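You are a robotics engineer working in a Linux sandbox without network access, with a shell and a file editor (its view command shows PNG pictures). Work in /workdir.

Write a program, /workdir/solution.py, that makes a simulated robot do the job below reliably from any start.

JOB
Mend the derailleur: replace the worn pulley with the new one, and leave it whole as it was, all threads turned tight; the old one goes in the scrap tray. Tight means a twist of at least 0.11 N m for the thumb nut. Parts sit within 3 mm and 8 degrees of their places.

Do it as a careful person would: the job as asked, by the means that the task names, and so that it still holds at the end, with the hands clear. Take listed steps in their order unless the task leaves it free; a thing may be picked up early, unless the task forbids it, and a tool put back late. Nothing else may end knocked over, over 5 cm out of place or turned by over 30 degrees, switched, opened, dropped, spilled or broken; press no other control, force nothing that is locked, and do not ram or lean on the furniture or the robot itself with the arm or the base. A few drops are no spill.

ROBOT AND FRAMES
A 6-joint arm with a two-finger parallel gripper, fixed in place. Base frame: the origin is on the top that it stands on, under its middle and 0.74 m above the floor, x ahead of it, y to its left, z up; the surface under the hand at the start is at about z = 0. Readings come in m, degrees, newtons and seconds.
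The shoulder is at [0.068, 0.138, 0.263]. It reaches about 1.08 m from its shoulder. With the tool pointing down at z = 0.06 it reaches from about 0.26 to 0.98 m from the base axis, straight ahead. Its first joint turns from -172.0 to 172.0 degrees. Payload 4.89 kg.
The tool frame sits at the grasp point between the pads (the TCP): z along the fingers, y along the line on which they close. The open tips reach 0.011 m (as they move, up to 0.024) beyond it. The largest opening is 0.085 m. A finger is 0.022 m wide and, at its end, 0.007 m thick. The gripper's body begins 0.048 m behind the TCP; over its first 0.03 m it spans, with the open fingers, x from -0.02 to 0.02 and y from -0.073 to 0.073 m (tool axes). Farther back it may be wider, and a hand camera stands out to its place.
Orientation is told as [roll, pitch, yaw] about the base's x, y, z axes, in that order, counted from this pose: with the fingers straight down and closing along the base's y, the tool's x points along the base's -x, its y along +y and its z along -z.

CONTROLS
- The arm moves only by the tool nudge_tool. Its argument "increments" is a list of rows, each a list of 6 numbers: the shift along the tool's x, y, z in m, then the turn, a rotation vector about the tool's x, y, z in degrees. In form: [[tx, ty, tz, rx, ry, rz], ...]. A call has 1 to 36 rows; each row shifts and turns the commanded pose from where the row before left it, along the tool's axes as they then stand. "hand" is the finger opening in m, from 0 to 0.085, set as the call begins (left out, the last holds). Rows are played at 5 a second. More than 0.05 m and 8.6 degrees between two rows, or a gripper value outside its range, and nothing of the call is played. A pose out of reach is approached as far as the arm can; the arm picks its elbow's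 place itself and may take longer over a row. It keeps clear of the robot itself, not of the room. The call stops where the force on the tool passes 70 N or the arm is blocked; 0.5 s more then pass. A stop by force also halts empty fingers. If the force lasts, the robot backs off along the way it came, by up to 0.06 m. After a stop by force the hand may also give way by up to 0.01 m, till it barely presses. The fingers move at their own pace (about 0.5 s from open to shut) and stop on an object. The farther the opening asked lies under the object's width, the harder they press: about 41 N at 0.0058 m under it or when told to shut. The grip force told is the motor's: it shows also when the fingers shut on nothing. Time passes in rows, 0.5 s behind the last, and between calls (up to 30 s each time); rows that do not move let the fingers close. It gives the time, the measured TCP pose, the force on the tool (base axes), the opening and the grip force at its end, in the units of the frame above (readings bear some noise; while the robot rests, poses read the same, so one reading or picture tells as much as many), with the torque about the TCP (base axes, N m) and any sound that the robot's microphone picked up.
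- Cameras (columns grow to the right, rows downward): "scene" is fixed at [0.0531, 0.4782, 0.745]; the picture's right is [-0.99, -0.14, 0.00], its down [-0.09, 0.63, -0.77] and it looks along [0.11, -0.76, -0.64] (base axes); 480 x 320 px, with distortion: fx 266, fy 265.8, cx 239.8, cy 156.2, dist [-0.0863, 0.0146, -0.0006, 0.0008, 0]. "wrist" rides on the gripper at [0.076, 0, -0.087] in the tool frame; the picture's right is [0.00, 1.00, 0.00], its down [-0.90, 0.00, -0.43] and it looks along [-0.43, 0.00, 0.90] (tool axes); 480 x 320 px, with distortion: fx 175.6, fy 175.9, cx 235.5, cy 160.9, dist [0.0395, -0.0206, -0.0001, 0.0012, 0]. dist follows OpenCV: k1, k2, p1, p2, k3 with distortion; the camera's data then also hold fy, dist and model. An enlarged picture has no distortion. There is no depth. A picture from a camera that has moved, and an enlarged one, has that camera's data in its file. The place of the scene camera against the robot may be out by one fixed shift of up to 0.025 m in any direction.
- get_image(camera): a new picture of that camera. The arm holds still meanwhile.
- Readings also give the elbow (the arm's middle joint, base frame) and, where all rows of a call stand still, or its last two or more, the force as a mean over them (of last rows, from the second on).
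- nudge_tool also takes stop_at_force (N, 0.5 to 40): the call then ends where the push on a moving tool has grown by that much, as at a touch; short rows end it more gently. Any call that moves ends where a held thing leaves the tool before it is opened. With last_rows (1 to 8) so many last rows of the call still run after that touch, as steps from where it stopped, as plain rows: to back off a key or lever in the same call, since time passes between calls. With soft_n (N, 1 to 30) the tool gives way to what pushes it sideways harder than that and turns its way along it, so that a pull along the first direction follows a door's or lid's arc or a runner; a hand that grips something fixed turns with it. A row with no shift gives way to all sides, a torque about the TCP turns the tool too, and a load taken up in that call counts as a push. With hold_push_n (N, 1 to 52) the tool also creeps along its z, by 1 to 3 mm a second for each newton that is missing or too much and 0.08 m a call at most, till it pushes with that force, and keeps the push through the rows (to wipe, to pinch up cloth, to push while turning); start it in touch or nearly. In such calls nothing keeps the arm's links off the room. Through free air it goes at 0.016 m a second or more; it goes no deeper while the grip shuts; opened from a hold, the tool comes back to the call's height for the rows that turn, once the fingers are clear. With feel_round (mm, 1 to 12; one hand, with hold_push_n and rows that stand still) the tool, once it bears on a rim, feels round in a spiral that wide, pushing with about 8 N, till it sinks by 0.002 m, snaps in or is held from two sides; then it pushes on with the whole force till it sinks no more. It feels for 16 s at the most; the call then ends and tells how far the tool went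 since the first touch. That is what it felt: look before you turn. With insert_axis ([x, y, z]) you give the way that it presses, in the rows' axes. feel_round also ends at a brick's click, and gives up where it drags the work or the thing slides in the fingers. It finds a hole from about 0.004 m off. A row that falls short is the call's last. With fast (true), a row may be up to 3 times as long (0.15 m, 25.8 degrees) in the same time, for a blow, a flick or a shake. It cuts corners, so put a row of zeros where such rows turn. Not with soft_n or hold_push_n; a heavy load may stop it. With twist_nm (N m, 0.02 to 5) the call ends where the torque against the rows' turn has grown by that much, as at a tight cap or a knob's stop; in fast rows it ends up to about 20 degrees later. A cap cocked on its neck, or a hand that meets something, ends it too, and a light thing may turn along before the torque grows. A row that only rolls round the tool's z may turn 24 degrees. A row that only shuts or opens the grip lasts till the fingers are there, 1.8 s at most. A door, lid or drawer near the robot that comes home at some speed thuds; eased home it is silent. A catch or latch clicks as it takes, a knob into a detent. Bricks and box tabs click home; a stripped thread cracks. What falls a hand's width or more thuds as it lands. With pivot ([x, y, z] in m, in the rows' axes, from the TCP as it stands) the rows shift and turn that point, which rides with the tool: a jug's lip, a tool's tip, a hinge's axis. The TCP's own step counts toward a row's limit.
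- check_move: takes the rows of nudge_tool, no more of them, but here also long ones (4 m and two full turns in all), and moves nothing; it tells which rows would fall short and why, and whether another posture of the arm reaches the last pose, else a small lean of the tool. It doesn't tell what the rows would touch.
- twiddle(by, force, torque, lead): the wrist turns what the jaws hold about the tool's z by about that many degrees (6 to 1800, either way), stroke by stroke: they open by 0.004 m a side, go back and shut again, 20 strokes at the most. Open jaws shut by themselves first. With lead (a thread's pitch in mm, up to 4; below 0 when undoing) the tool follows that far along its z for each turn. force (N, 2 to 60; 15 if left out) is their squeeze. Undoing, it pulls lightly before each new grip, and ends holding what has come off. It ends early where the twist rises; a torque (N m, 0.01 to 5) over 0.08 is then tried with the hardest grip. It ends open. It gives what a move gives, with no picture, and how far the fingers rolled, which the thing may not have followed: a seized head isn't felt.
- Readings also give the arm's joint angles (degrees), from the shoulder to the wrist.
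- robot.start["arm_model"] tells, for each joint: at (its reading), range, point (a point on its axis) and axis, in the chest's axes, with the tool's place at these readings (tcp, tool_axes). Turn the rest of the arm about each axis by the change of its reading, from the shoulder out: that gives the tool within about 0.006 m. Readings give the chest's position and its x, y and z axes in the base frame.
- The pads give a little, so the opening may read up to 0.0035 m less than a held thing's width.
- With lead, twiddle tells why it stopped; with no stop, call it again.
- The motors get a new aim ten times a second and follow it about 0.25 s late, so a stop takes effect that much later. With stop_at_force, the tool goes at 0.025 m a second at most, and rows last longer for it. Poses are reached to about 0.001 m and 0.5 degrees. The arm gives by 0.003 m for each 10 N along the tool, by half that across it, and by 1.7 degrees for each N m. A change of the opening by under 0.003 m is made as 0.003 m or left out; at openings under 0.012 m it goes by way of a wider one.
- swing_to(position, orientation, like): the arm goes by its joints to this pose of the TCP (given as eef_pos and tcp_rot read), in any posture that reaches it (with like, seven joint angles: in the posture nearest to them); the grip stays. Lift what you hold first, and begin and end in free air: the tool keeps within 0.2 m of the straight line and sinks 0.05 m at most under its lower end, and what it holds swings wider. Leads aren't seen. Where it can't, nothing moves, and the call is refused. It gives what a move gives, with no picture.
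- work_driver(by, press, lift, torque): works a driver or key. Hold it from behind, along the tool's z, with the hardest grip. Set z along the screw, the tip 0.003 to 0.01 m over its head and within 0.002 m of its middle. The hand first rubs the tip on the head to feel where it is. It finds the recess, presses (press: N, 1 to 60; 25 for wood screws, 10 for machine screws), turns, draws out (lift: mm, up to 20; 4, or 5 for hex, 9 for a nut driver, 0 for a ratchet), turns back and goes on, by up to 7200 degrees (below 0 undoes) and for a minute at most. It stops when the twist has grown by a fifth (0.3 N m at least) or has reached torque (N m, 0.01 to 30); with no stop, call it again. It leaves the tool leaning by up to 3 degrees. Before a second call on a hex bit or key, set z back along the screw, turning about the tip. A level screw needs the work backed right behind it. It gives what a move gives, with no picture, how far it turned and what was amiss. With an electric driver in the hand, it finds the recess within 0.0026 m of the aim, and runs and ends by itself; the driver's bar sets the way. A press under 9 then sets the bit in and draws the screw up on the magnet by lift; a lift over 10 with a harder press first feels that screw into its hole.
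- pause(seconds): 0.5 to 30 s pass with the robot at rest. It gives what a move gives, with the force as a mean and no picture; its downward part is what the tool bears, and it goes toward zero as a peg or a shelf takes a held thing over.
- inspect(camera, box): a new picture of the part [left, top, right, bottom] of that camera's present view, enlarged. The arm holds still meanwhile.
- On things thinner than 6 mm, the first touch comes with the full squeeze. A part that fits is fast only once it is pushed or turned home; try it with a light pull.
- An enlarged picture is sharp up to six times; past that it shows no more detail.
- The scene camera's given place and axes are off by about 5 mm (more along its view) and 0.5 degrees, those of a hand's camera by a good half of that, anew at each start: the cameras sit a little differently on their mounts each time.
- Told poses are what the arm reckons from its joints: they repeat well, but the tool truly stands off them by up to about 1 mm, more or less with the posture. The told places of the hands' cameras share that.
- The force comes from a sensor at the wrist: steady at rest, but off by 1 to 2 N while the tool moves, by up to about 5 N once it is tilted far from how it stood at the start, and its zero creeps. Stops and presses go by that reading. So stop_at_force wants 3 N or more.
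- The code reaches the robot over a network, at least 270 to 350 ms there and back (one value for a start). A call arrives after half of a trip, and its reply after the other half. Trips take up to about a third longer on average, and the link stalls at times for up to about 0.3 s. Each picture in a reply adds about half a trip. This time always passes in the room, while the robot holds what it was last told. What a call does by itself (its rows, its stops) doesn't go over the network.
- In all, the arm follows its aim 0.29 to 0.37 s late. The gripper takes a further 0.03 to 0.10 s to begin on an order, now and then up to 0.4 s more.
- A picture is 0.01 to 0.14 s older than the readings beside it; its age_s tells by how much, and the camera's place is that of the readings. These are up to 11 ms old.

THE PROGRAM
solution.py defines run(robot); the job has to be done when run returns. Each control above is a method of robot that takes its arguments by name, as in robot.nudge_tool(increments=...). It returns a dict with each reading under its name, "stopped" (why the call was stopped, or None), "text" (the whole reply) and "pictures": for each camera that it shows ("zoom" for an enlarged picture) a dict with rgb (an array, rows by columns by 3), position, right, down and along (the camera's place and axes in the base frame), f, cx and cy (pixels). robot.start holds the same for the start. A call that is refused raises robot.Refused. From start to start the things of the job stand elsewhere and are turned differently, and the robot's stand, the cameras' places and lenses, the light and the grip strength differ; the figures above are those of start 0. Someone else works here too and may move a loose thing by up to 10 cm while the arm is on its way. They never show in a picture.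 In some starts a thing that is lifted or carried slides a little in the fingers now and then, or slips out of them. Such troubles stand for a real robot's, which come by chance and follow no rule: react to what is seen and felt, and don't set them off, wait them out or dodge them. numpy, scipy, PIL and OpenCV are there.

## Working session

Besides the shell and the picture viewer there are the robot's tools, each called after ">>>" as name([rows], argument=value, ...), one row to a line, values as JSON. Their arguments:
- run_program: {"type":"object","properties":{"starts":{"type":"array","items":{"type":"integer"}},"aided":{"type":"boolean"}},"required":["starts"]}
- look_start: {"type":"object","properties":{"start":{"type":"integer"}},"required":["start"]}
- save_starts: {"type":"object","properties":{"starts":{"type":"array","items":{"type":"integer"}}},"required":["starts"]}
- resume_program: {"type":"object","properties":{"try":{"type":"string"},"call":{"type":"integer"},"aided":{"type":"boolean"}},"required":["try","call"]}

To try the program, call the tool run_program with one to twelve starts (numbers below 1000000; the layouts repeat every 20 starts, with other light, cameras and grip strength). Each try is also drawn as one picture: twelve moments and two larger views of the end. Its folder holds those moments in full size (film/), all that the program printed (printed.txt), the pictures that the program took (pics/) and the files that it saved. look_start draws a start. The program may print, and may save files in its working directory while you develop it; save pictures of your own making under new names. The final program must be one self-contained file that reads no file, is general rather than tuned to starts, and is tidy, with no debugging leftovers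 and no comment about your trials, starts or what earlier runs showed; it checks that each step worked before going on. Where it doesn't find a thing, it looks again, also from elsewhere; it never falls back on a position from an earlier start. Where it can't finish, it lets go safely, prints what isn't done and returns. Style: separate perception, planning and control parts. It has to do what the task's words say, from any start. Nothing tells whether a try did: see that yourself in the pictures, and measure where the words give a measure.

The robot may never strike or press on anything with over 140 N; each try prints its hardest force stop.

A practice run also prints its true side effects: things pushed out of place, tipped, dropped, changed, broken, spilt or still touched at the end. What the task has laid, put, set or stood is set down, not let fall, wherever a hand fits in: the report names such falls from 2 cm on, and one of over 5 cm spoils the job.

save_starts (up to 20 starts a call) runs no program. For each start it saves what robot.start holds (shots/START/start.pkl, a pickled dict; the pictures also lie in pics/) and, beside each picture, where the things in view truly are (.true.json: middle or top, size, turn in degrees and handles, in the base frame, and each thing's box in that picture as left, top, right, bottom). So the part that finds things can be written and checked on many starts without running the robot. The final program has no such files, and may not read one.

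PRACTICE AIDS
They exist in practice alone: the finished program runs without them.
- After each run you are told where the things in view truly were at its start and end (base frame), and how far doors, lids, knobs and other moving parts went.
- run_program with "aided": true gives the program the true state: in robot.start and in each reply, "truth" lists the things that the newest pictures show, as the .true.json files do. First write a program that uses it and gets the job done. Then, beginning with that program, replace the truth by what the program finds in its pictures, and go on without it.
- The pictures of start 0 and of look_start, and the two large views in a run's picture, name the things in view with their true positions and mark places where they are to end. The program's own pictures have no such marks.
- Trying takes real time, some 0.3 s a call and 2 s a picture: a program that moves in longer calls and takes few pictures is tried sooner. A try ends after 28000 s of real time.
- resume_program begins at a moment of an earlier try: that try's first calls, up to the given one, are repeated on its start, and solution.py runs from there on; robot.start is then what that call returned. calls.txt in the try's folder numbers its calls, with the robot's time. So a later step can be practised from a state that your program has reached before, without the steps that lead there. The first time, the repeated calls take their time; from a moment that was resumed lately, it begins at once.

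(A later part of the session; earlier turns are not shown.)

```bash
cd /workdir && wc -l src/*.py dev/*.py && cat src/a_head.py src/b_things.py src/c_view.py
```

```text
    75 src/a_head.py
   177 src/b_things.py
    90 src/c_view.py
    89 src/d_fit.py
   225 src/e_search.py
   261 src/f_plan.py
   175 src/g_control.py
   537 src/h_job.py
   131 dev/aided.py
   131 dev/aided_copy.py
    65 dev/base.py
     6 dev/build.py
    19 dev/events.py
    35 dev/lib.py
    14 dev/logm.py
    10 dev/mont.py
     9 dev/rect.py
    22 dev/shape.py
    43 dev/suffix.py
    14 dev/tri.py
  2128 total
"""Replace the worn pulley of a derailleur cage.

The two thumb nuts and the cage plate come off and are parked on the bench, the worn pulley is
laid in the scrap tray, the new one goes on its stud, and plate and nuts go back, turned tight.

The file has four parts: what the things measure, perception, planning and control.
Lengths are in metres, angles in degrees, and places in the robot's base frame.
"""
from dataclasses import dataclass

import cv2
import numpy as np
from scipy import ndimage
from scipy.optimize import least_squares
from scipy.spatial.transform import Rotation

UP = np.array([0.0, 0.0, 1.0])


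def heading(yaw):
    return np.array([np.cos(np.radians(yaw)), np.sin(np.radians(yaw)), 0.0])


def bearing(vector):
    return float(np.degrees(np.arctan2(vector[1], vector[0])))


def turned(axis, angle):
    return Rotation.from_euler(axis, angle, degrees=True).as_matrix()


def wrap(angle, period=360.0):
    return (angle + period / 2) % period - period / 2


def at_height(point, z):
    return np.array([point[0], point[1], z], float)


def apart(a, b):
    """Level distance between two places."""
    return float(np.hypot(a[0] - b[0], a[1] - b[1]))


@dataclass
class Pose:
    """A frame: its origin, and its axes as the columns of a matrix."""
    place: np.ndarray
    axes: np.ndarray

    @staticmethod
    def level(place, yaw=0.0):
        return Pose(np.array(place, float), turned('z', yaw))

    @property
    def yaw(self):
        return bearing(self.axes[:, 0])

    @property
    def tilt(self):
        return float(np.degrees(np.arccos(np.clip(self.axes[2, 2], -1, 1))))

    def outward(self, points):
        return np.asarray(points) @ self.axes.T + self.place

    def inward(self, points):
        return (np.asarray(points) - self.place) @ self.axes

    def relative_to(self, frame):
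        return Pose(frame.inward(self.place), frame.axes.T @ self.axes)

    def carried_by(self, frame):
        return Pose(frame.outward(self.place), frame.axes @ self.axes)


# ======================================================================================
# What the things measure
# ======================================================================================

# The hand, in the tool frame.
TOOL_DOWN = np.diag([-1.0, 1.0, -1.0])
WIDEST = 0.085
CAMERA_BOX = ((0.05, -0.025, -0.11), (0.102, 0.025, -0.068))


def finger_reach(opening):
    """How far the fingertips reach beyond the TCP; they swing forward as they close."""
    return np.sqrt(0.0575 ** 2 - (opening / 2 - 0.0055) ** 2) - 0.033


def hand_boxes(opening):
    """Boxes in the tool frame that enclose palm, links and fingers."""
    tip, pad = finger_reach(opening), opening / 2
    side = [(0.0115, pad - 0.0002, pad + 0.0075, tip - 0.04, tip),
            (0.008, pad + 0.004, pad + 0.016, tip - 0.04, tip - 0.011)]
    for share in np.linspace(0, 1, 5):
        z = np.interp(share, (0, 1), (tip - 0.045, -0.075))
        side.append((0.016 + 0.004 * share, np.interp(share, (0, 1), (pad + 0.001, 0.007)),
                     np.interp(share, (0, 1), (pad + 0.02, 0.06)), z - 0.008, z + 0.006))
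    boxes = [((-0.035, -0.04, -0.14), (0.035, 0.04, -0.07))]
    for x, inner, outer, back, front in side:
        boxes += [((-x, inner, back), (x, outer, front)), ((-x, -outer, back), (x, -inner, front))]
    return np.array(boxes)


# The derailleur on its stand, in a frame under the middle of the cage with x along the cage.
STUDS = np.array([(0.034, 0.0, 0.0), (-0.034, 0.0, 0.0)])
STUD_TOP = 0.056
PULLEY_SEAT, PLATE_SEAT, NUT_SEAT = 0.038, 0.049, 0.052     # heights of the parts' middles
THREAD_START = 0.057                                        # the same of a nut that is just free
THREAD_PITCH = 0.0008
STAND_MIDDLE, STAND_SIZE, STAND_TOP = np.array([-0.016, -0.021, 0.0]), (0.186, 0.104), 0.005
DERAILLEUR_BARS = (                                         # two ends, radius and height
    ((-0.034, 0.0), (0.034, 0.0), 0.016, 0.033),
    ((0.003, -0.057), (-0.075, -0.045), 0.015, 0.053),
    ((-0.075, -0.045), (-0.034, 0.0), 0.012, 0.036),
    ((0.034, 0.0), (0.034, 0.0), 0.004, STUD_TOP),
    ((-0.034, 0.0), (-0.034, 0.0), 0.004, STUD_TOP))
TRAY_SIZE, TRAY_FLOOR, TRAY_RIM = (0.117, 0.087), 0.004, 0.028

# Colour weights under which an edge shows as a fall from the thing to what lies beside it.
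BRASS = np.array([0.4, 0.6, -1.0])
RED = np.array([1.0, -0.6, -0.4])
RUST = np.array([1.6, -0.8, -0.8])
STEEL = np.array([-0.3, 0.3, 1.0])
PAPER = np.array([0.8, 0.5, -0.3])


@dataclass
class Outline:
    """Points along a thing's upright walls, in its own frame."""
    points: np.ndarray      # x, y
    normals: np.ndarray     # x, y, out of the material
    levels: np.ndarray      # z of the wall's upper and lower edge
    weights: np.ndarray     # colour weights
    one_way: np.ndarray     # whether the colour always falls outward
    solid: np.ndarray       # whether the wall counts to the thing, or only its nearer edge shows

    @staticmethod
    def along(loop, levels, weights, one_way=True, solid=False, hole=False):
        """From a closed counter-clockwise loop."""
        run = np.roll(loop, -1, 0) - np.roll(loop, 1, 0)
        normals = np.stack([run[:, 1], -run[:, 0]], 1) / np.linalg.norm(run, axis=1, keepdims=True)
        count = len(loop)
        return Outline(loop, -normals if hole else normals, np.tile(levels, (count, 1)),
                       np.tile(weights, (count, 1)), np.full(count, one_way), np.full(count, solid))

    def __add__(self, other):
        return Outline(*(np.concatenate(pair) for pair in zip(vars(self).values(), vars(other).values())))

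    def only(self, keep):
        return Outline(*(values[keep] for values in vars(self).values()))


def round_loop(radius, count, centre=(0.0, 0.0)):
    """A loop whose radius is a number or a function of the angle."""
    angles = (np.arange(count) + 0.5) * 360 / count
    radii = radius(angles) if callable(radius) else radius
    return np.stack([radii * np.cos(np.radians(angles)), radii * np.sin(np.radians(angles))], 1) + centre


def oblong_loop(length, width, corner, count):
    """A rectangle with rounded corners, evenly sampled."""
    arc = round_loop(corner, 80)
    loop = arc + np.sign(arc) * (length / 2 - corner, width / 2 - corner)
    loop = np.vstack([loop, loop[:1]])
    way = np.concatenate([[0], np.cumsum(np.linalg.norm(np.diff(loop, axis=0), axis=1))])
    stops = np.arange(count) * way[-1] / count
    return np.stack([np.interp(stops, way, loop[:, k]) for k in (0, 1)], 1)


def raised(loop, z):
    return np.column_stack([loop, np.full(len(loop), z)])


def nut_outline():
    """A fluted knob over a short collar."""
    flutes = round_loop(lambda angle: 0.01078 + 0.00027 * np.cos(np.radians(18 * angle)), 144)
    return (Outline.along(flutes, (0.006, -0.004), BRASS, solid=True)
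            + Outline.along(round_loop(0.00272, 24), (0.006, -0.006), BRASS, hole=True))


def pulley_outline(colour, bush_radius, bush_top, bush_colour):
    def tooth(angle):
        return np.interp(np.abs(wrap(angle, 360 / 11)), (0, 2, 4, 6, 8, 10, 16.4),
                         (0.0252, 0.02493, 0.02408, 0.02273, 0.02083, 0.01998, 0.019))
    teeth = Outline.along(round_loop(tooth, 264), (0.001, -0.001), colour, solid=True)
    return (teeth.only(np.linalg.norm(teeth.points, axis=1) > 0.0203)
            + Outline.along(round_loop(bush_radius, 40), (bush_top, -bush_top), bush_colour))


def plate_outline():
    """A flat bar with two holes; its middle lies in the rib on top of it."""
    faces = (-0.003, -0.006)
    outline = Outline.along(oblong_loop(0.0917, 0.0239, 0.01195, 140), faces, STEEL, one_way=False)
    for stud in STUDS:
        outline += Outline.along(round_loop(0.00275, 20, stud[:2]), faces, STEEL, one_way=False, hole=True)
    return outline


def tray_outline():
    """The rim, and the label on the floor."""
    return (Outline.along(oblong_loop(*TRAY_SIZE, 0.01, 110), (TRAY_RIM,) * 2, STEEL, one_way=False)
            + Outline.along(oblong_loop(0.0705, 0.019, 0.0005, 70), (TRAY_FLOOR,) * 2, PAPER))


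@dataclass(eq=False)
class Kind:
    """A sort of part. Its frame lies in its middle, with z along its bore."""
    outline: Outline
    period: float           # turn after which the outline repeats
    colour: str
    skin: np.ndarray        # level points that show that colour
    length: float
    width: float
    height: float
    grip_width: float
    grip_depth: float       # how far under the middle the fingertips go
    grip_yaws: np.ndarray   # tool yaws, against the part's, at which the pads bear evenly

    @property
    def round(self):
        return self.length == self.width

    def hull(self):
        loop = oblong_loop(self.length, self.width, self.width / 2, 36)
        return np.vstack([raised(loop * share, side * self.height / 2)
                          for side in (-1, 1) for share in (1.0, 0.6, 0.2)])


def pulley(colour, outline):
    return Kind(outline, 360 / 11, colour, round_loop(0.014, 16), 0.05, 0.05, 0.01,
                0.0485, 0.004, 90 + np.arange(22) * 180 / 11)


NUT = Kind(nut_outline(), 20.0, 'brass', round_loop(0.0065, 16), 0.022, 0.022, 0.012,
           0.0216, 0.003, np.arange(18) * 20.0)
NEW_PULLEY = pulley('red', pulley_outline(RED, 0.0085, 0.0034, -RED))
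WORN_PULLEY = pulley('rust', pulley_outline(RUST, 0.008, 0.004, RUST))
PLATE = Kind(plate_outline(), 180.0, 'steel', oblong_loop(0.08, 0.016, 0.008, 24), 0.092, 0.024, 0.012,
             0.006, 0.002, np.array([0.0, 180.0]))
TRAY = tray_outline()


@dataclass(eq=False)
class Part:
    name: str
    kind: Kind
    pose: Pose = None       # where it was last seen or left
    stud: int = None        # the stud that it belongs on; the plate goes on both


# ======================================================================================
# Perception
# ======================================================================================

class View:
    """One picture, its camera's geometry and, for the wrist camera, the hand that shows in it."""

    def __init__(self, picture, tool=None, opening=0.0, mount=None, white=1.0):
        self.rgb = (np.asarray(picture['rgb']) / white).astype(np.float32)
        self.camera = Pose(np.array(picture['position'], float),
                           np.array([picture[k] for k in ('right', 'down', 'along')], float).T)
        self.focal = np.array([picture['f'], picture.get('fy') or picture['f']], float)
        self.middle = np.array([picture['cx'], picture['cy']], float)
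        lens = picture.get('dist')
        self.lens = np.zeros(5) if lens is None else np.array(lens, float)
        self.tool, self.opening = tool, opening
        if mount is not None:
            self.camera = remounted(self.camera, tool, mount)

    def project(self, points):
        """Pixels of points, and whether each falls inside the picture."""
        local = self.camera.inward(points)
        depth = np.maximum(local[..., 2], 1e-3)
        x, y = local[..., 0] / depth, local[..., 1] / depth
        r2 = np.minimum(x * x + y * y, 3.0)
        k1, k2, p1, p2, k3 = self.lens[:5]
        gain = 1 + r2 * (k1 + r2 * (k2 + r2 * k3))
        pixels = np.stack([x * gain + 2 * p1 * x * y + p2 * (r2 + 2 * x * x),
                           y * gain + 2 * p2 * x * y + p1 * (r2 + 2 * y * y)], -1)
        pixels = pixels * self.focal + self.middle
        last = np.array(self.rgb.shape[1::-1]) - 2
        return pixels, (r2 < 3.0) & np.all((pixels >= 1) & (pixels <= last), -1)

    def shows(self, points):
        """Whether each point is in the picture and not behind the hand."""
        seen = self.project(points)[1]
        if self.tool is None:
            return seen
        start = self.tool.inward(self.camera.place)
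        ray = self.tool.inward(points) - start
        ray = np.where(np.abs(ray) < 1e-9, 1e-9, ray)
        for low, high in hand_boxes(self.opening):
            a, b = (low - start) / ray, (high - start) / ray
            enter, leave = np.minimum(a, b).max(-1), np.maximum(a, b).min(-1)
            seen &= ~((enter < leave) & (enter < 1) & (leave > 0))
        return seen

    def colours(self, pixels, blur=0.0):
        image = cv2.GaussianBlur(self.rgb, (0, 0), blur) if blur else self.rgb
        return cv2.remap(image, pixels.astype(np.float32), None, cv2.INTER_LINEAR,
                         borderMode=cv2.BORDER_REPLICATE)

    def pixel_size(self, point):
        return float(self.camera.inward(point)[2] / self.focal[0])

    def from_above(self, grid, z):
        """The picture redrawn on a level grid at height z, and the cells that it shows."""
        points = grid.points(z)
        shrink = grid.step / max(self.pixel_size(at_height(grid.centre, z)), 1e-5)
        return self.colours(self.project(points)[0], np.clip(0.4 * shrink, 0.5, 3)), self.shows(points)


def remounted(camera, tool, mount):
    """The camera's pose after a shift (m) and a turn (rad) on its mount, both in tool axes."""
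    turn = Rotation.from_rotvec(tool.axes @ mount[3:]).as_matrix()
    return Pose(camera.place + tool.axes @ mount[:3], turn @ camera.axes)


class Grid:
    """A square of level cells; the first index runs along x, the second along y."""

    def __init__(self, centre, half, step):
        self.centre, self.step, self.half = np.array(centre[:2], float), step, int(round(half / step))

    def points(self, z=0.0):
        ticks = np.arange(-self.half, self.half + 1) * self.step
        x, y = np.meshgrid(ticks + self.centre[0], ticks + self.centre[1], indexing='ij')
        return np.stack([x, y, np.full_like(x, z)], -1)

    def place(self, cell, z):
        return at_height(self.centre + (np.asarray(cell) - self.half) * self.step, z)

    def cells(self, points):
        return (np.asarray(points)[..., :2] - self.centre) / self.step + self.half

    def read(self, values, points):
        cells = np.clip(np.round(self.cells(points)), 0, 2 * self.half).astype(int)
        return values[cells[..., 0], cells[..., 1]]
```

```bash
cd /workdir && cat src/d_fit.py src/e_search.py
```

```text
@dataclass
class Fit:
    pose: Pose
    support: float      # share of the outline in view that has an edge under it
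    seen: float         # share of the outline that is in view


def outline_in_view(outline, pose, view):
    """The outline's edges that show in this view, as points in the thing's frame."""
    eye = pose.inward(view.camera.place)
    near, far = outline.levels.T[::1 if eye[2] > 0 else -1]
    facing = outline.solid & (np.sum(outline.normals * (eye[:2] - outline.points), 1) > 0)
    return np.column_stack([outline.points, np.where(facing, far, near)])


def nearest_edges(outline, pose, view, image, reach):
    """Looks across each outline point for its edge: gives the points, the directions looked
    along, the edges' pixels and their heights in grey levels (zero where none is in view)."""
    own = outline_in_view(outline, pose, view)
    points = pose.outward(own)
    pixels = view.project(points)[0]
    run = np.column_stack([-outline.normals[:, 1], outline.normals[:, 0], np.zeros(len(own))])
    along = view.project(pose.outward(own + 1e-4 * run))[0] - pixels
    along /= np.linalg.norm(along, axis=1, keepdims=True) + 1e-12
    across = np.stack([-along[:, 1], along[:, 0]], 1)

    span = max(reach / view.pixel_size(pose.place), 2.5)
    steps = np.arange(-np.ceil(span) - 2, np.ceil(span) + 3)
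    lines = pixels[:, None] + steps[None, :, None] * across[:, None]
    colours = cv2.remap(image, lines.astype(np.float32), None, cv2.INTER_LINEAR,
                        borderMode=cv2.BORDER_REPLICATE)
    profile = np.einsum('nsc,nc->ns', colours, outline.weights)
    fall = profile[:, :-2] - profile[:, 2:]
    fall = np.where(outline.one_way[:, None], fall, np.abs(fall))
    before, here, after = fall[:, :-2], fall[:, 1:-1], fall[:, 2:]
    peaks = np.where((here >= before) & (here > after), np.maximum(here, 0), 0)
    best = np.argmax(np.sqrt(peaks) * np.exp(-(steps[2:-2] / span) ** 2), 1)
    pick = np.arange(len(own)), best
    bend = np.minimum(before[pick] - 2 * here[pick] + after[pick], -1e-6)
    offset = steps[2:-2][best] + np.clip(0.5 * (before[pick] - after[pick]) / bend, -0.5, 0.5)
    shown = view.shows(points)
    return own, across, pixels + offset[:, None] * across, np.where(shown, peaks[pick], 0), shown


def fit_outline(outline, views, guess, slack, reach, axes=np.eye(3)):
    """Moves an outline from the guess onto the edges in the views.

    slack tells how far the guess may be off (three shifts and three turns about the given axes),
    and reach how far from the outline edges are looked for at first."""
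    slack = np.concatenate([slack[:3], np.radians(slack[3:])])
    images = [cv2.GaussianBlur(view.rgb, (0, 0), 1.0) for view in views]

    def moved(change):
        change = change * slack
        turn = Rotation.from_rotvec(axes @ change[3:]).as_matrix()
        return Pose(guess.place + axes @ change[:3], turn @ guess.axes)

    def misses(change, found):
        pose = moved(change)
        return np.concatenate([np.sum((view.project(pose.outward(own))[0] - edge) * across, 1)
                               * view.pixel_size(guess.place)
                               for view, (own, across, edge, _, _) in zip(views, found)])

    fine = np.concatenate([np.full(len(outline.points), max(0.00015, 0.6 * view.pixel_size(guess.place)))
                           for view in views])
    change = np.zeros(6)
    for span in np.geomspace(reach, 0.0006, 7):
        found = [nearest_edges(outline, moved(change), view, image, span)
                 for view, image in zip(views, images)]
        height = np.concatenate([f[3] for f in found])
        miss = misses(change, found)
        slope = np.stack([(misses(change + 1e-3 * unit, found) - miss) / 1e-3 for unit in np.eye(6)], 1)
        trust = np.clip((height - 1.0) / 5.0, 0, 1) * 0.15 / fine ** 2
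        step = np.zeros(6)
        for _ in range(5):
            weight = trust / (1 + ((miss + slope @ step) / np.maximum(fine, span / 4)) ** 2) ** 2
            step = np.linalg.solve(slope.T @ (slope * weight[:, None]) + np.eye(6),
                                   -slope.T @ (weight * miss) - change)
        change = change + step
    shown = np.concatenate([f[4] for f in found])
    held = (np.abs(misses(change, found)) < 2 * fine) & (height > 2.0)
    return Fit(moved(change), held.sum() / max(shown.sum(), 1), shown.mean())


def best_fit(outline, views, guesses, slack, reach, axes=np.eye(3)):
    return max((fit_outline(outline, views, guess, slack, reach, axes) for guess in guesses),
               key=lambda fit: fit.support * np.sqrt(fit.seen))


def tints(colours):
    """How much redder and how much bluer than green each colour is, as log ratios."""
    logs = np.log(colours + 5.0)
    return logs[..., 0] - logs[..., 1], logs[..., 2] - logs[..., 1]


def has_colour(colours, name):
    """Which of the colours, balanced so that the bench is grey, belong to a material."""
    red, blue = tints(colours)
    return {'brass': (blue < -0.23) & (red > 0.0) & (red < -0.62 * blue),
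            'red': (red > 0.42) & (blue > -0.45 * red),
            'rust': (red > 0.11) & (red < 0.36) & (blue < -0.06) & (blue > -0.34),
            'green': (red < -0.055) & (blue < 0.0),
            'steel': (np.abs(red) < 0.12) & (np.abs(blue - 0.05) < 0.12)}[name]


def bench_white(view, grid):
    """The bench's colour cast in this camera: the commonest of the greyish colours."""
    colours, shown = view.from_above(grid, 0.0)
    logs = np.log(colours[shown & (colours.min(-1) > 45) & (colours.max(-1) < 235)] + 5.0)
    casts, cast = logs - logs.mean(1, keepdims=True), np.array([0.0, 0.03, -0.03])
    for width in np.geomspace(0.08, 0.025, 8):
        near = np.exp(-np.sum((casts - cast) ** 2, 1) / width ** 2)
        cast = (near @ casts + cast) / (near.sum() + 1)
    return np.exp(cast)


def disc(radius, grid):
    size = 2 * int(round(radius / grid.step)) + 1
    return cv2.getStructuringElement(cv2.MORPH_ELLIPSE, (size, size))


def opened(mask, radius, grid):
    """The mask without what is narrower than a disc of this radius."""
    return cv2.morphologyEx(mask.astype(np.uint8), cv2.MORPH_OPEN, disc(radius, grid)) > 0


def bare_bench(view, grid):
    """The cells that this view shows as bare bench: its largest stretch of even grey."""
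    colours, shown = view.from_above(grid, 0.0)
    red, blue = tints(cv2.GaussianBlur(colours, (0, 0), 0.004 / grid.step))
    light = np.log(cv2.GaussianBlur(colours.mean(-1), (0, 0), 0.002 / grid.step) + 10)
    even = np.hypot(*np.gradient(light)) / grid.step < 14
    grey = shown & even & (np.abs(red) < 0.04) & (np.abs(blue) < 0.045) & (colours.max(-1) < 245)
    marks, _ = ndimage.label(~grey, np.ones((3, 3)))
    grey |= np.bincount(marks.ravel())[marks] * grid.step ** 2 < 0.00025
    stretches, count = ndimage.label(opened(grey, 0.008, grid))
    if not count:
        return np.zeros_like(grey)
    return stretches == 1 + np.argmax(np.bincount(stretches.ravel())[1:])


def correlate(values, grid, points, weights):
    """For each cell, the weighted sum of the values at the points laid out round that cell."""
    cells = np.round(points / grid.step).astype(int)
    half = np.abs(cells).max()
    kernel = np.zeros((2 * half + 1,) * 2, np.float32)
    np.add.at(kernel, tuple((cells + half).T), weights)
    return cv2.filter2D(values.astype(np.float32), -1, kernel, borderType=cv2.BORDER_CONSTANT)


def best_places(scores, yaws, grid, z, least, spacing):
    """The peaks of a stack of score maps, best first, as pairs of score and pose."""
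    top = cv2.GaussianBlur(np.max(scores, 0), (0, 0), 0.6)
    found = []
    while top.max() >= least and len(found) < 8:
        cell = np.unravel_index(np.argmax(top), top.shape)
        yaw = yaws[int(np.argmax([score[cell] for score in scores]))]
        found.append((float(top[cell]), Pose.level(grid.place(cell, z), yaw)))
        cv2.circle(top, (int(cell[1]), int(cell[0])), int(spacing / grid.step), -1.0, -1)
    return found


def match_patch(view, grid, z, colour, inside, outside, yaws, least):
    """Places where the inside points have the colour and the outside points do not."""
    colours, shown = view.from_above(grid, z)
    mask = has_colour(colours, colour) & shown
    points = np.vstack([inside, outside])
    weights = np.repeat([1 / len(inside), -1 / len(outside)], [len(inside), len(outside)])
    scores = [correlate(mask, grid, points @ turned('z', yaw)[:2, :2].T, weights) for yaw in yaws]
    return best_places(scores, yaws, grid, z, least, np.abs(inside).max() * 1.5)


def edge_flow(view, grid, z):
    """The direction of the edge in each cell, as a complex number of twice its angle and up to unit size."""
    colours, shown = view.from_above(grid, z)
    logs = cv2.GaussianBlur(np.log(colours + 20.0), (0, 0), 0.7)
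    flow = 0j
    for channel in (logs.mean(-1), 3 * (logs[..., 2] - logs[..., 1])):
        along_x, along_y = np.gradient(channel)
        flow = flow + (along_x + 1j * along_y) ** 2
    return flow / (np.abs(flow) + 0.015 ** 2) * ndimage.binary_erosion(shown)


def match_edges(view, grid, z, outline, least):
    """Places where the picture has edges that run as the outline does."""
    yaws = np.arange(0, 180, 4.0)
    scores = np.zeros((len(yaws), 2 * grid.half + 1, 2 * grid.half + 1), np.float32)
    for level in np.unique(outline.levels[:, 0]):
        flow, piece = edge_flow(view, grid, z + level), outline.only(outline.levels[:, 0] == level)
        for score, yaw in zip(scores, yaws):
            points = piece.points @ turned('z', yaw)[:2, :2].T
            runs = ((piece.normals @ (1, 1j)) * np.exp(1j * np.radians(yaw))) ** 2 / len(outline.points)
            score += correlate(flow.real, grid, points, runs.real) + correlate(flow.imag, grid, points, runs.imag)
    return best_places(scores, yaws, grid, z, least, 0.03)


def colour_share(view, points, colour):
    """The share of the points in view that have this colour."""
    shown = view.shows(points)
    matches = has_colour(view.colours(view.project(points[None])[0], 1.0)[0], colour)
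    return float((matches & shown).sum() / max(shown.sum(), 1))


def derailleur_sightings(view):
    """Likely frames of the derailleur, best first: a green stand with two brass knobs on it."""
    length, width = STAND_SIZE
    inside = np.vstack([oblong_loop(length - less, width - less, 0.004, 100) for less in (0.008, 0.02)])
    outside = np.vstack([oblong_loop(length + more, width + more, 0.004, 100) for more in (0.016, 0.04)])
    patch = Grid((0, 0), 0.016, 0.002).points(NUT_SEAT).reshape(-1, 3)
    found = []
    for score, stand in match_patch(view, Grid((0, 0), 0.95, 0.005), STAND_TOP, 'green',
                                    inside, outside, np.arange(0, 180, 7.5), 0.22):
        for yaw in (stand.yaw, stand.yaw - 180):
            frame = Pose.level(at_height(stand.place, 0) - turned('z', yaw) @ STAND_MIDDLE, yaw)
            brass = [colour_share(view, frame.outward(stud) + patch, 'brass') for stud in STUDS]
            found.append((score + min(min(brass), 0.25) + min(max(brass), 0.25), frame))
    return sorted(found, key=lambda item: -item[0])


def part_sightings(kind, view, centre, half, z):
    """Rough poses of whatever looks like such a part, taken to lie at height z."""
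    grid = Grid(centre, half, max(0.001, half / 170))
    if not kind.round:
        return [pose for _, pose in match_edges(view, grid, z, kind.outline, 0.5)]
    inside = np.vstack([kind.skin * share for share in (0.8, 1.0, 1.2)])
    outside = round_loop(0.85 * kind.width, 48)
    return [pose for _, pose in match_patch(view, grid, z, kind.colour, inside, outside, [0.0], 0.35)]


def tray_sightings(view, centre, half):
    """Poses of what looks like the scrap tray, with the red word or the old pulley in its middle."""
    middle = Grid((0, 0), 0.02, 0.002).points(TRAY_FLOOR).reshape(-1, 3)
    found = []
    for _, pose in match_edges(view, Grid(centre, half, 0.002), 0.0, TRAY, 0.45):
        red, _ = tints(view.colours(view.project(pose.outward(middle)[None])[0]))
        if np.mean(red > 0.08) > 0.03:
            found.append(pose)
    return found


def see_tray(view, guess):
    fit = fit_outline(TRAY, [view], guess, (0.005, 0.005, 0.001, 0.5, 0.5, 5), 0.005)
    return fit.pose if fit.support > 0.45 and fit.seen > 0.25 else None


def phases(kind, pose):
    """The pose, turned by steps so that teeth or flutes fall near their places in one of them."""
    count = int(kind.period // 8) if kind.round else 1
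    return [Pose(pose.place, pose.axes @ turned('z', kind.period * k / count)) for k in range(count)]


def looks_like(kind, fit, view, support):
    face = kind.outline.levels[0, 0 if fit.pose.inward(view.camera.place)[2] > 0 else 1]
    return (fit.support > support and fit.seen > 0.4
            and colour_share(view, fit.pose.outward(raised(kind.skin, face)), kind.colour) > 0.6)


def see_part(kind, view, guess, reach=0.003):
    """The pose of a part that lies about as guessed, or None."""
    fit = best_fit(kind.outline, [view], phases(kind, guess), (0.004, 0.004, 0.006, 6, 6, 8), reach)
    return fit.pose if looks_like(kind, fit, view, 0.7) else None


def see_fallen_part(kind, view, rough):
    """The pose of a part on the line of sight through a rough pose, at any height and tilt, or None."""
    sight = (view.camera.place - rough.place) / (view.camera.place[2] - rough.place[2])
    tilts = [np.eye(3)] + [Rotation.from_rotvec(tilt * heading(yaw), degrees=True).as_matrix()
                           for tilt in ((25, 55, 90, 125) if kind is NUT else (20, 40))
                           for yaw in range(0, 360, 45)]
    if kind is NUT:
        tilts.append(turned('x', 180))
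    guesses = [Pose(rough.place + sight * (z - rough.place[2]), tilt @ rough.axes)
               for z in (0.008, 0.03, 0.052) for tilt in tilts]
    fits = [fit_outline(kind.outline, [view], guess, (0.006, 0.006, 0.012, 15, 15, 15), 0.005) for guess in guesses]
    fits.sort(key=lambda fit: -fit.support)
    guesses = [pose for fit in fits[:6] for pose in phases(kind, fit.pose)]
    fit = best_fit(kind.outline, [view], guesses, (0.004, 0.004, 0.008, 10, 10, 10), 0.002)
    return fit.pose if looks_like(kind, fit, view, 0.6) else None


def see_held_part(kind, view, hold):
    """The pose in the tool frame of a part that may have slid or swung between the pads, or None."""
    slack = (0.003, 0.001, 0.003, 2, 8, 8)
    guesses = phases(kind, hold.carried_by(view.tool))
    fit = best_fit(kind.outline, [view], guesses, slack, 0.003, view.tool.axes)
    if fit.support < 0.75:
        guesses += [pose for slide in (0.0, 0.004) for swing in (-40, -20, -8, 0, 8, 20, 40)
                    for pose in phases(kind, Pose(hold.place + (0, 0, slide),
                                                  turned('y', swing) @ hold.axes).carried_by(view.tool))]
        fit = best_fit(kind.outline, [view], guesses, slack, 0.004, view.tool.axes)
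    return fit.pose.relative_to(view.tool) if looks_like(kind, fit, view, 0.55) else None


def solve_mount(sights, frame):
    """The camera's error on its mount and the derailleur's frame, from sights of the two nuts.

    A sight holds the stud's number, the tool's pose, the camera's told pose, and where the nut
    is in the camera's own axes."""
    def misses(unknown):
        mount, moved = unknown[:6], Pose.level(at_height(unknown[6:8], 0), unknown[8])
        errors = [remounted(camera, tool, mount).inward(moved.outward(STUDS[stud] + NUT_SEAT * UP)) - seen
                  for stud, tool, camera, seen in sights]
        return np.concatenate([np.ravel(errors) / 0.0004, mount[:3] / 0.003, mount[3:] / 0.005])

    start = np.concatenate([np.zeros(6), frame.place[:2], [frame.yaw]])
    best = least_squares(misses, start, loss='soft_l1', x_scale=[0.001] * 8 + [1.0]).x
    return best[:6], Pose.level(at_height(best[6:8], 0), best[8])


def rustiness(view, stud):
    """How much of the pulley on a stud has the colour of rust."""
    return colour_share(view, at_height(stud, 0) + raised(round_loop(0.0185, 48), PULLEY_SEAT + 0.002), 'rust')
```

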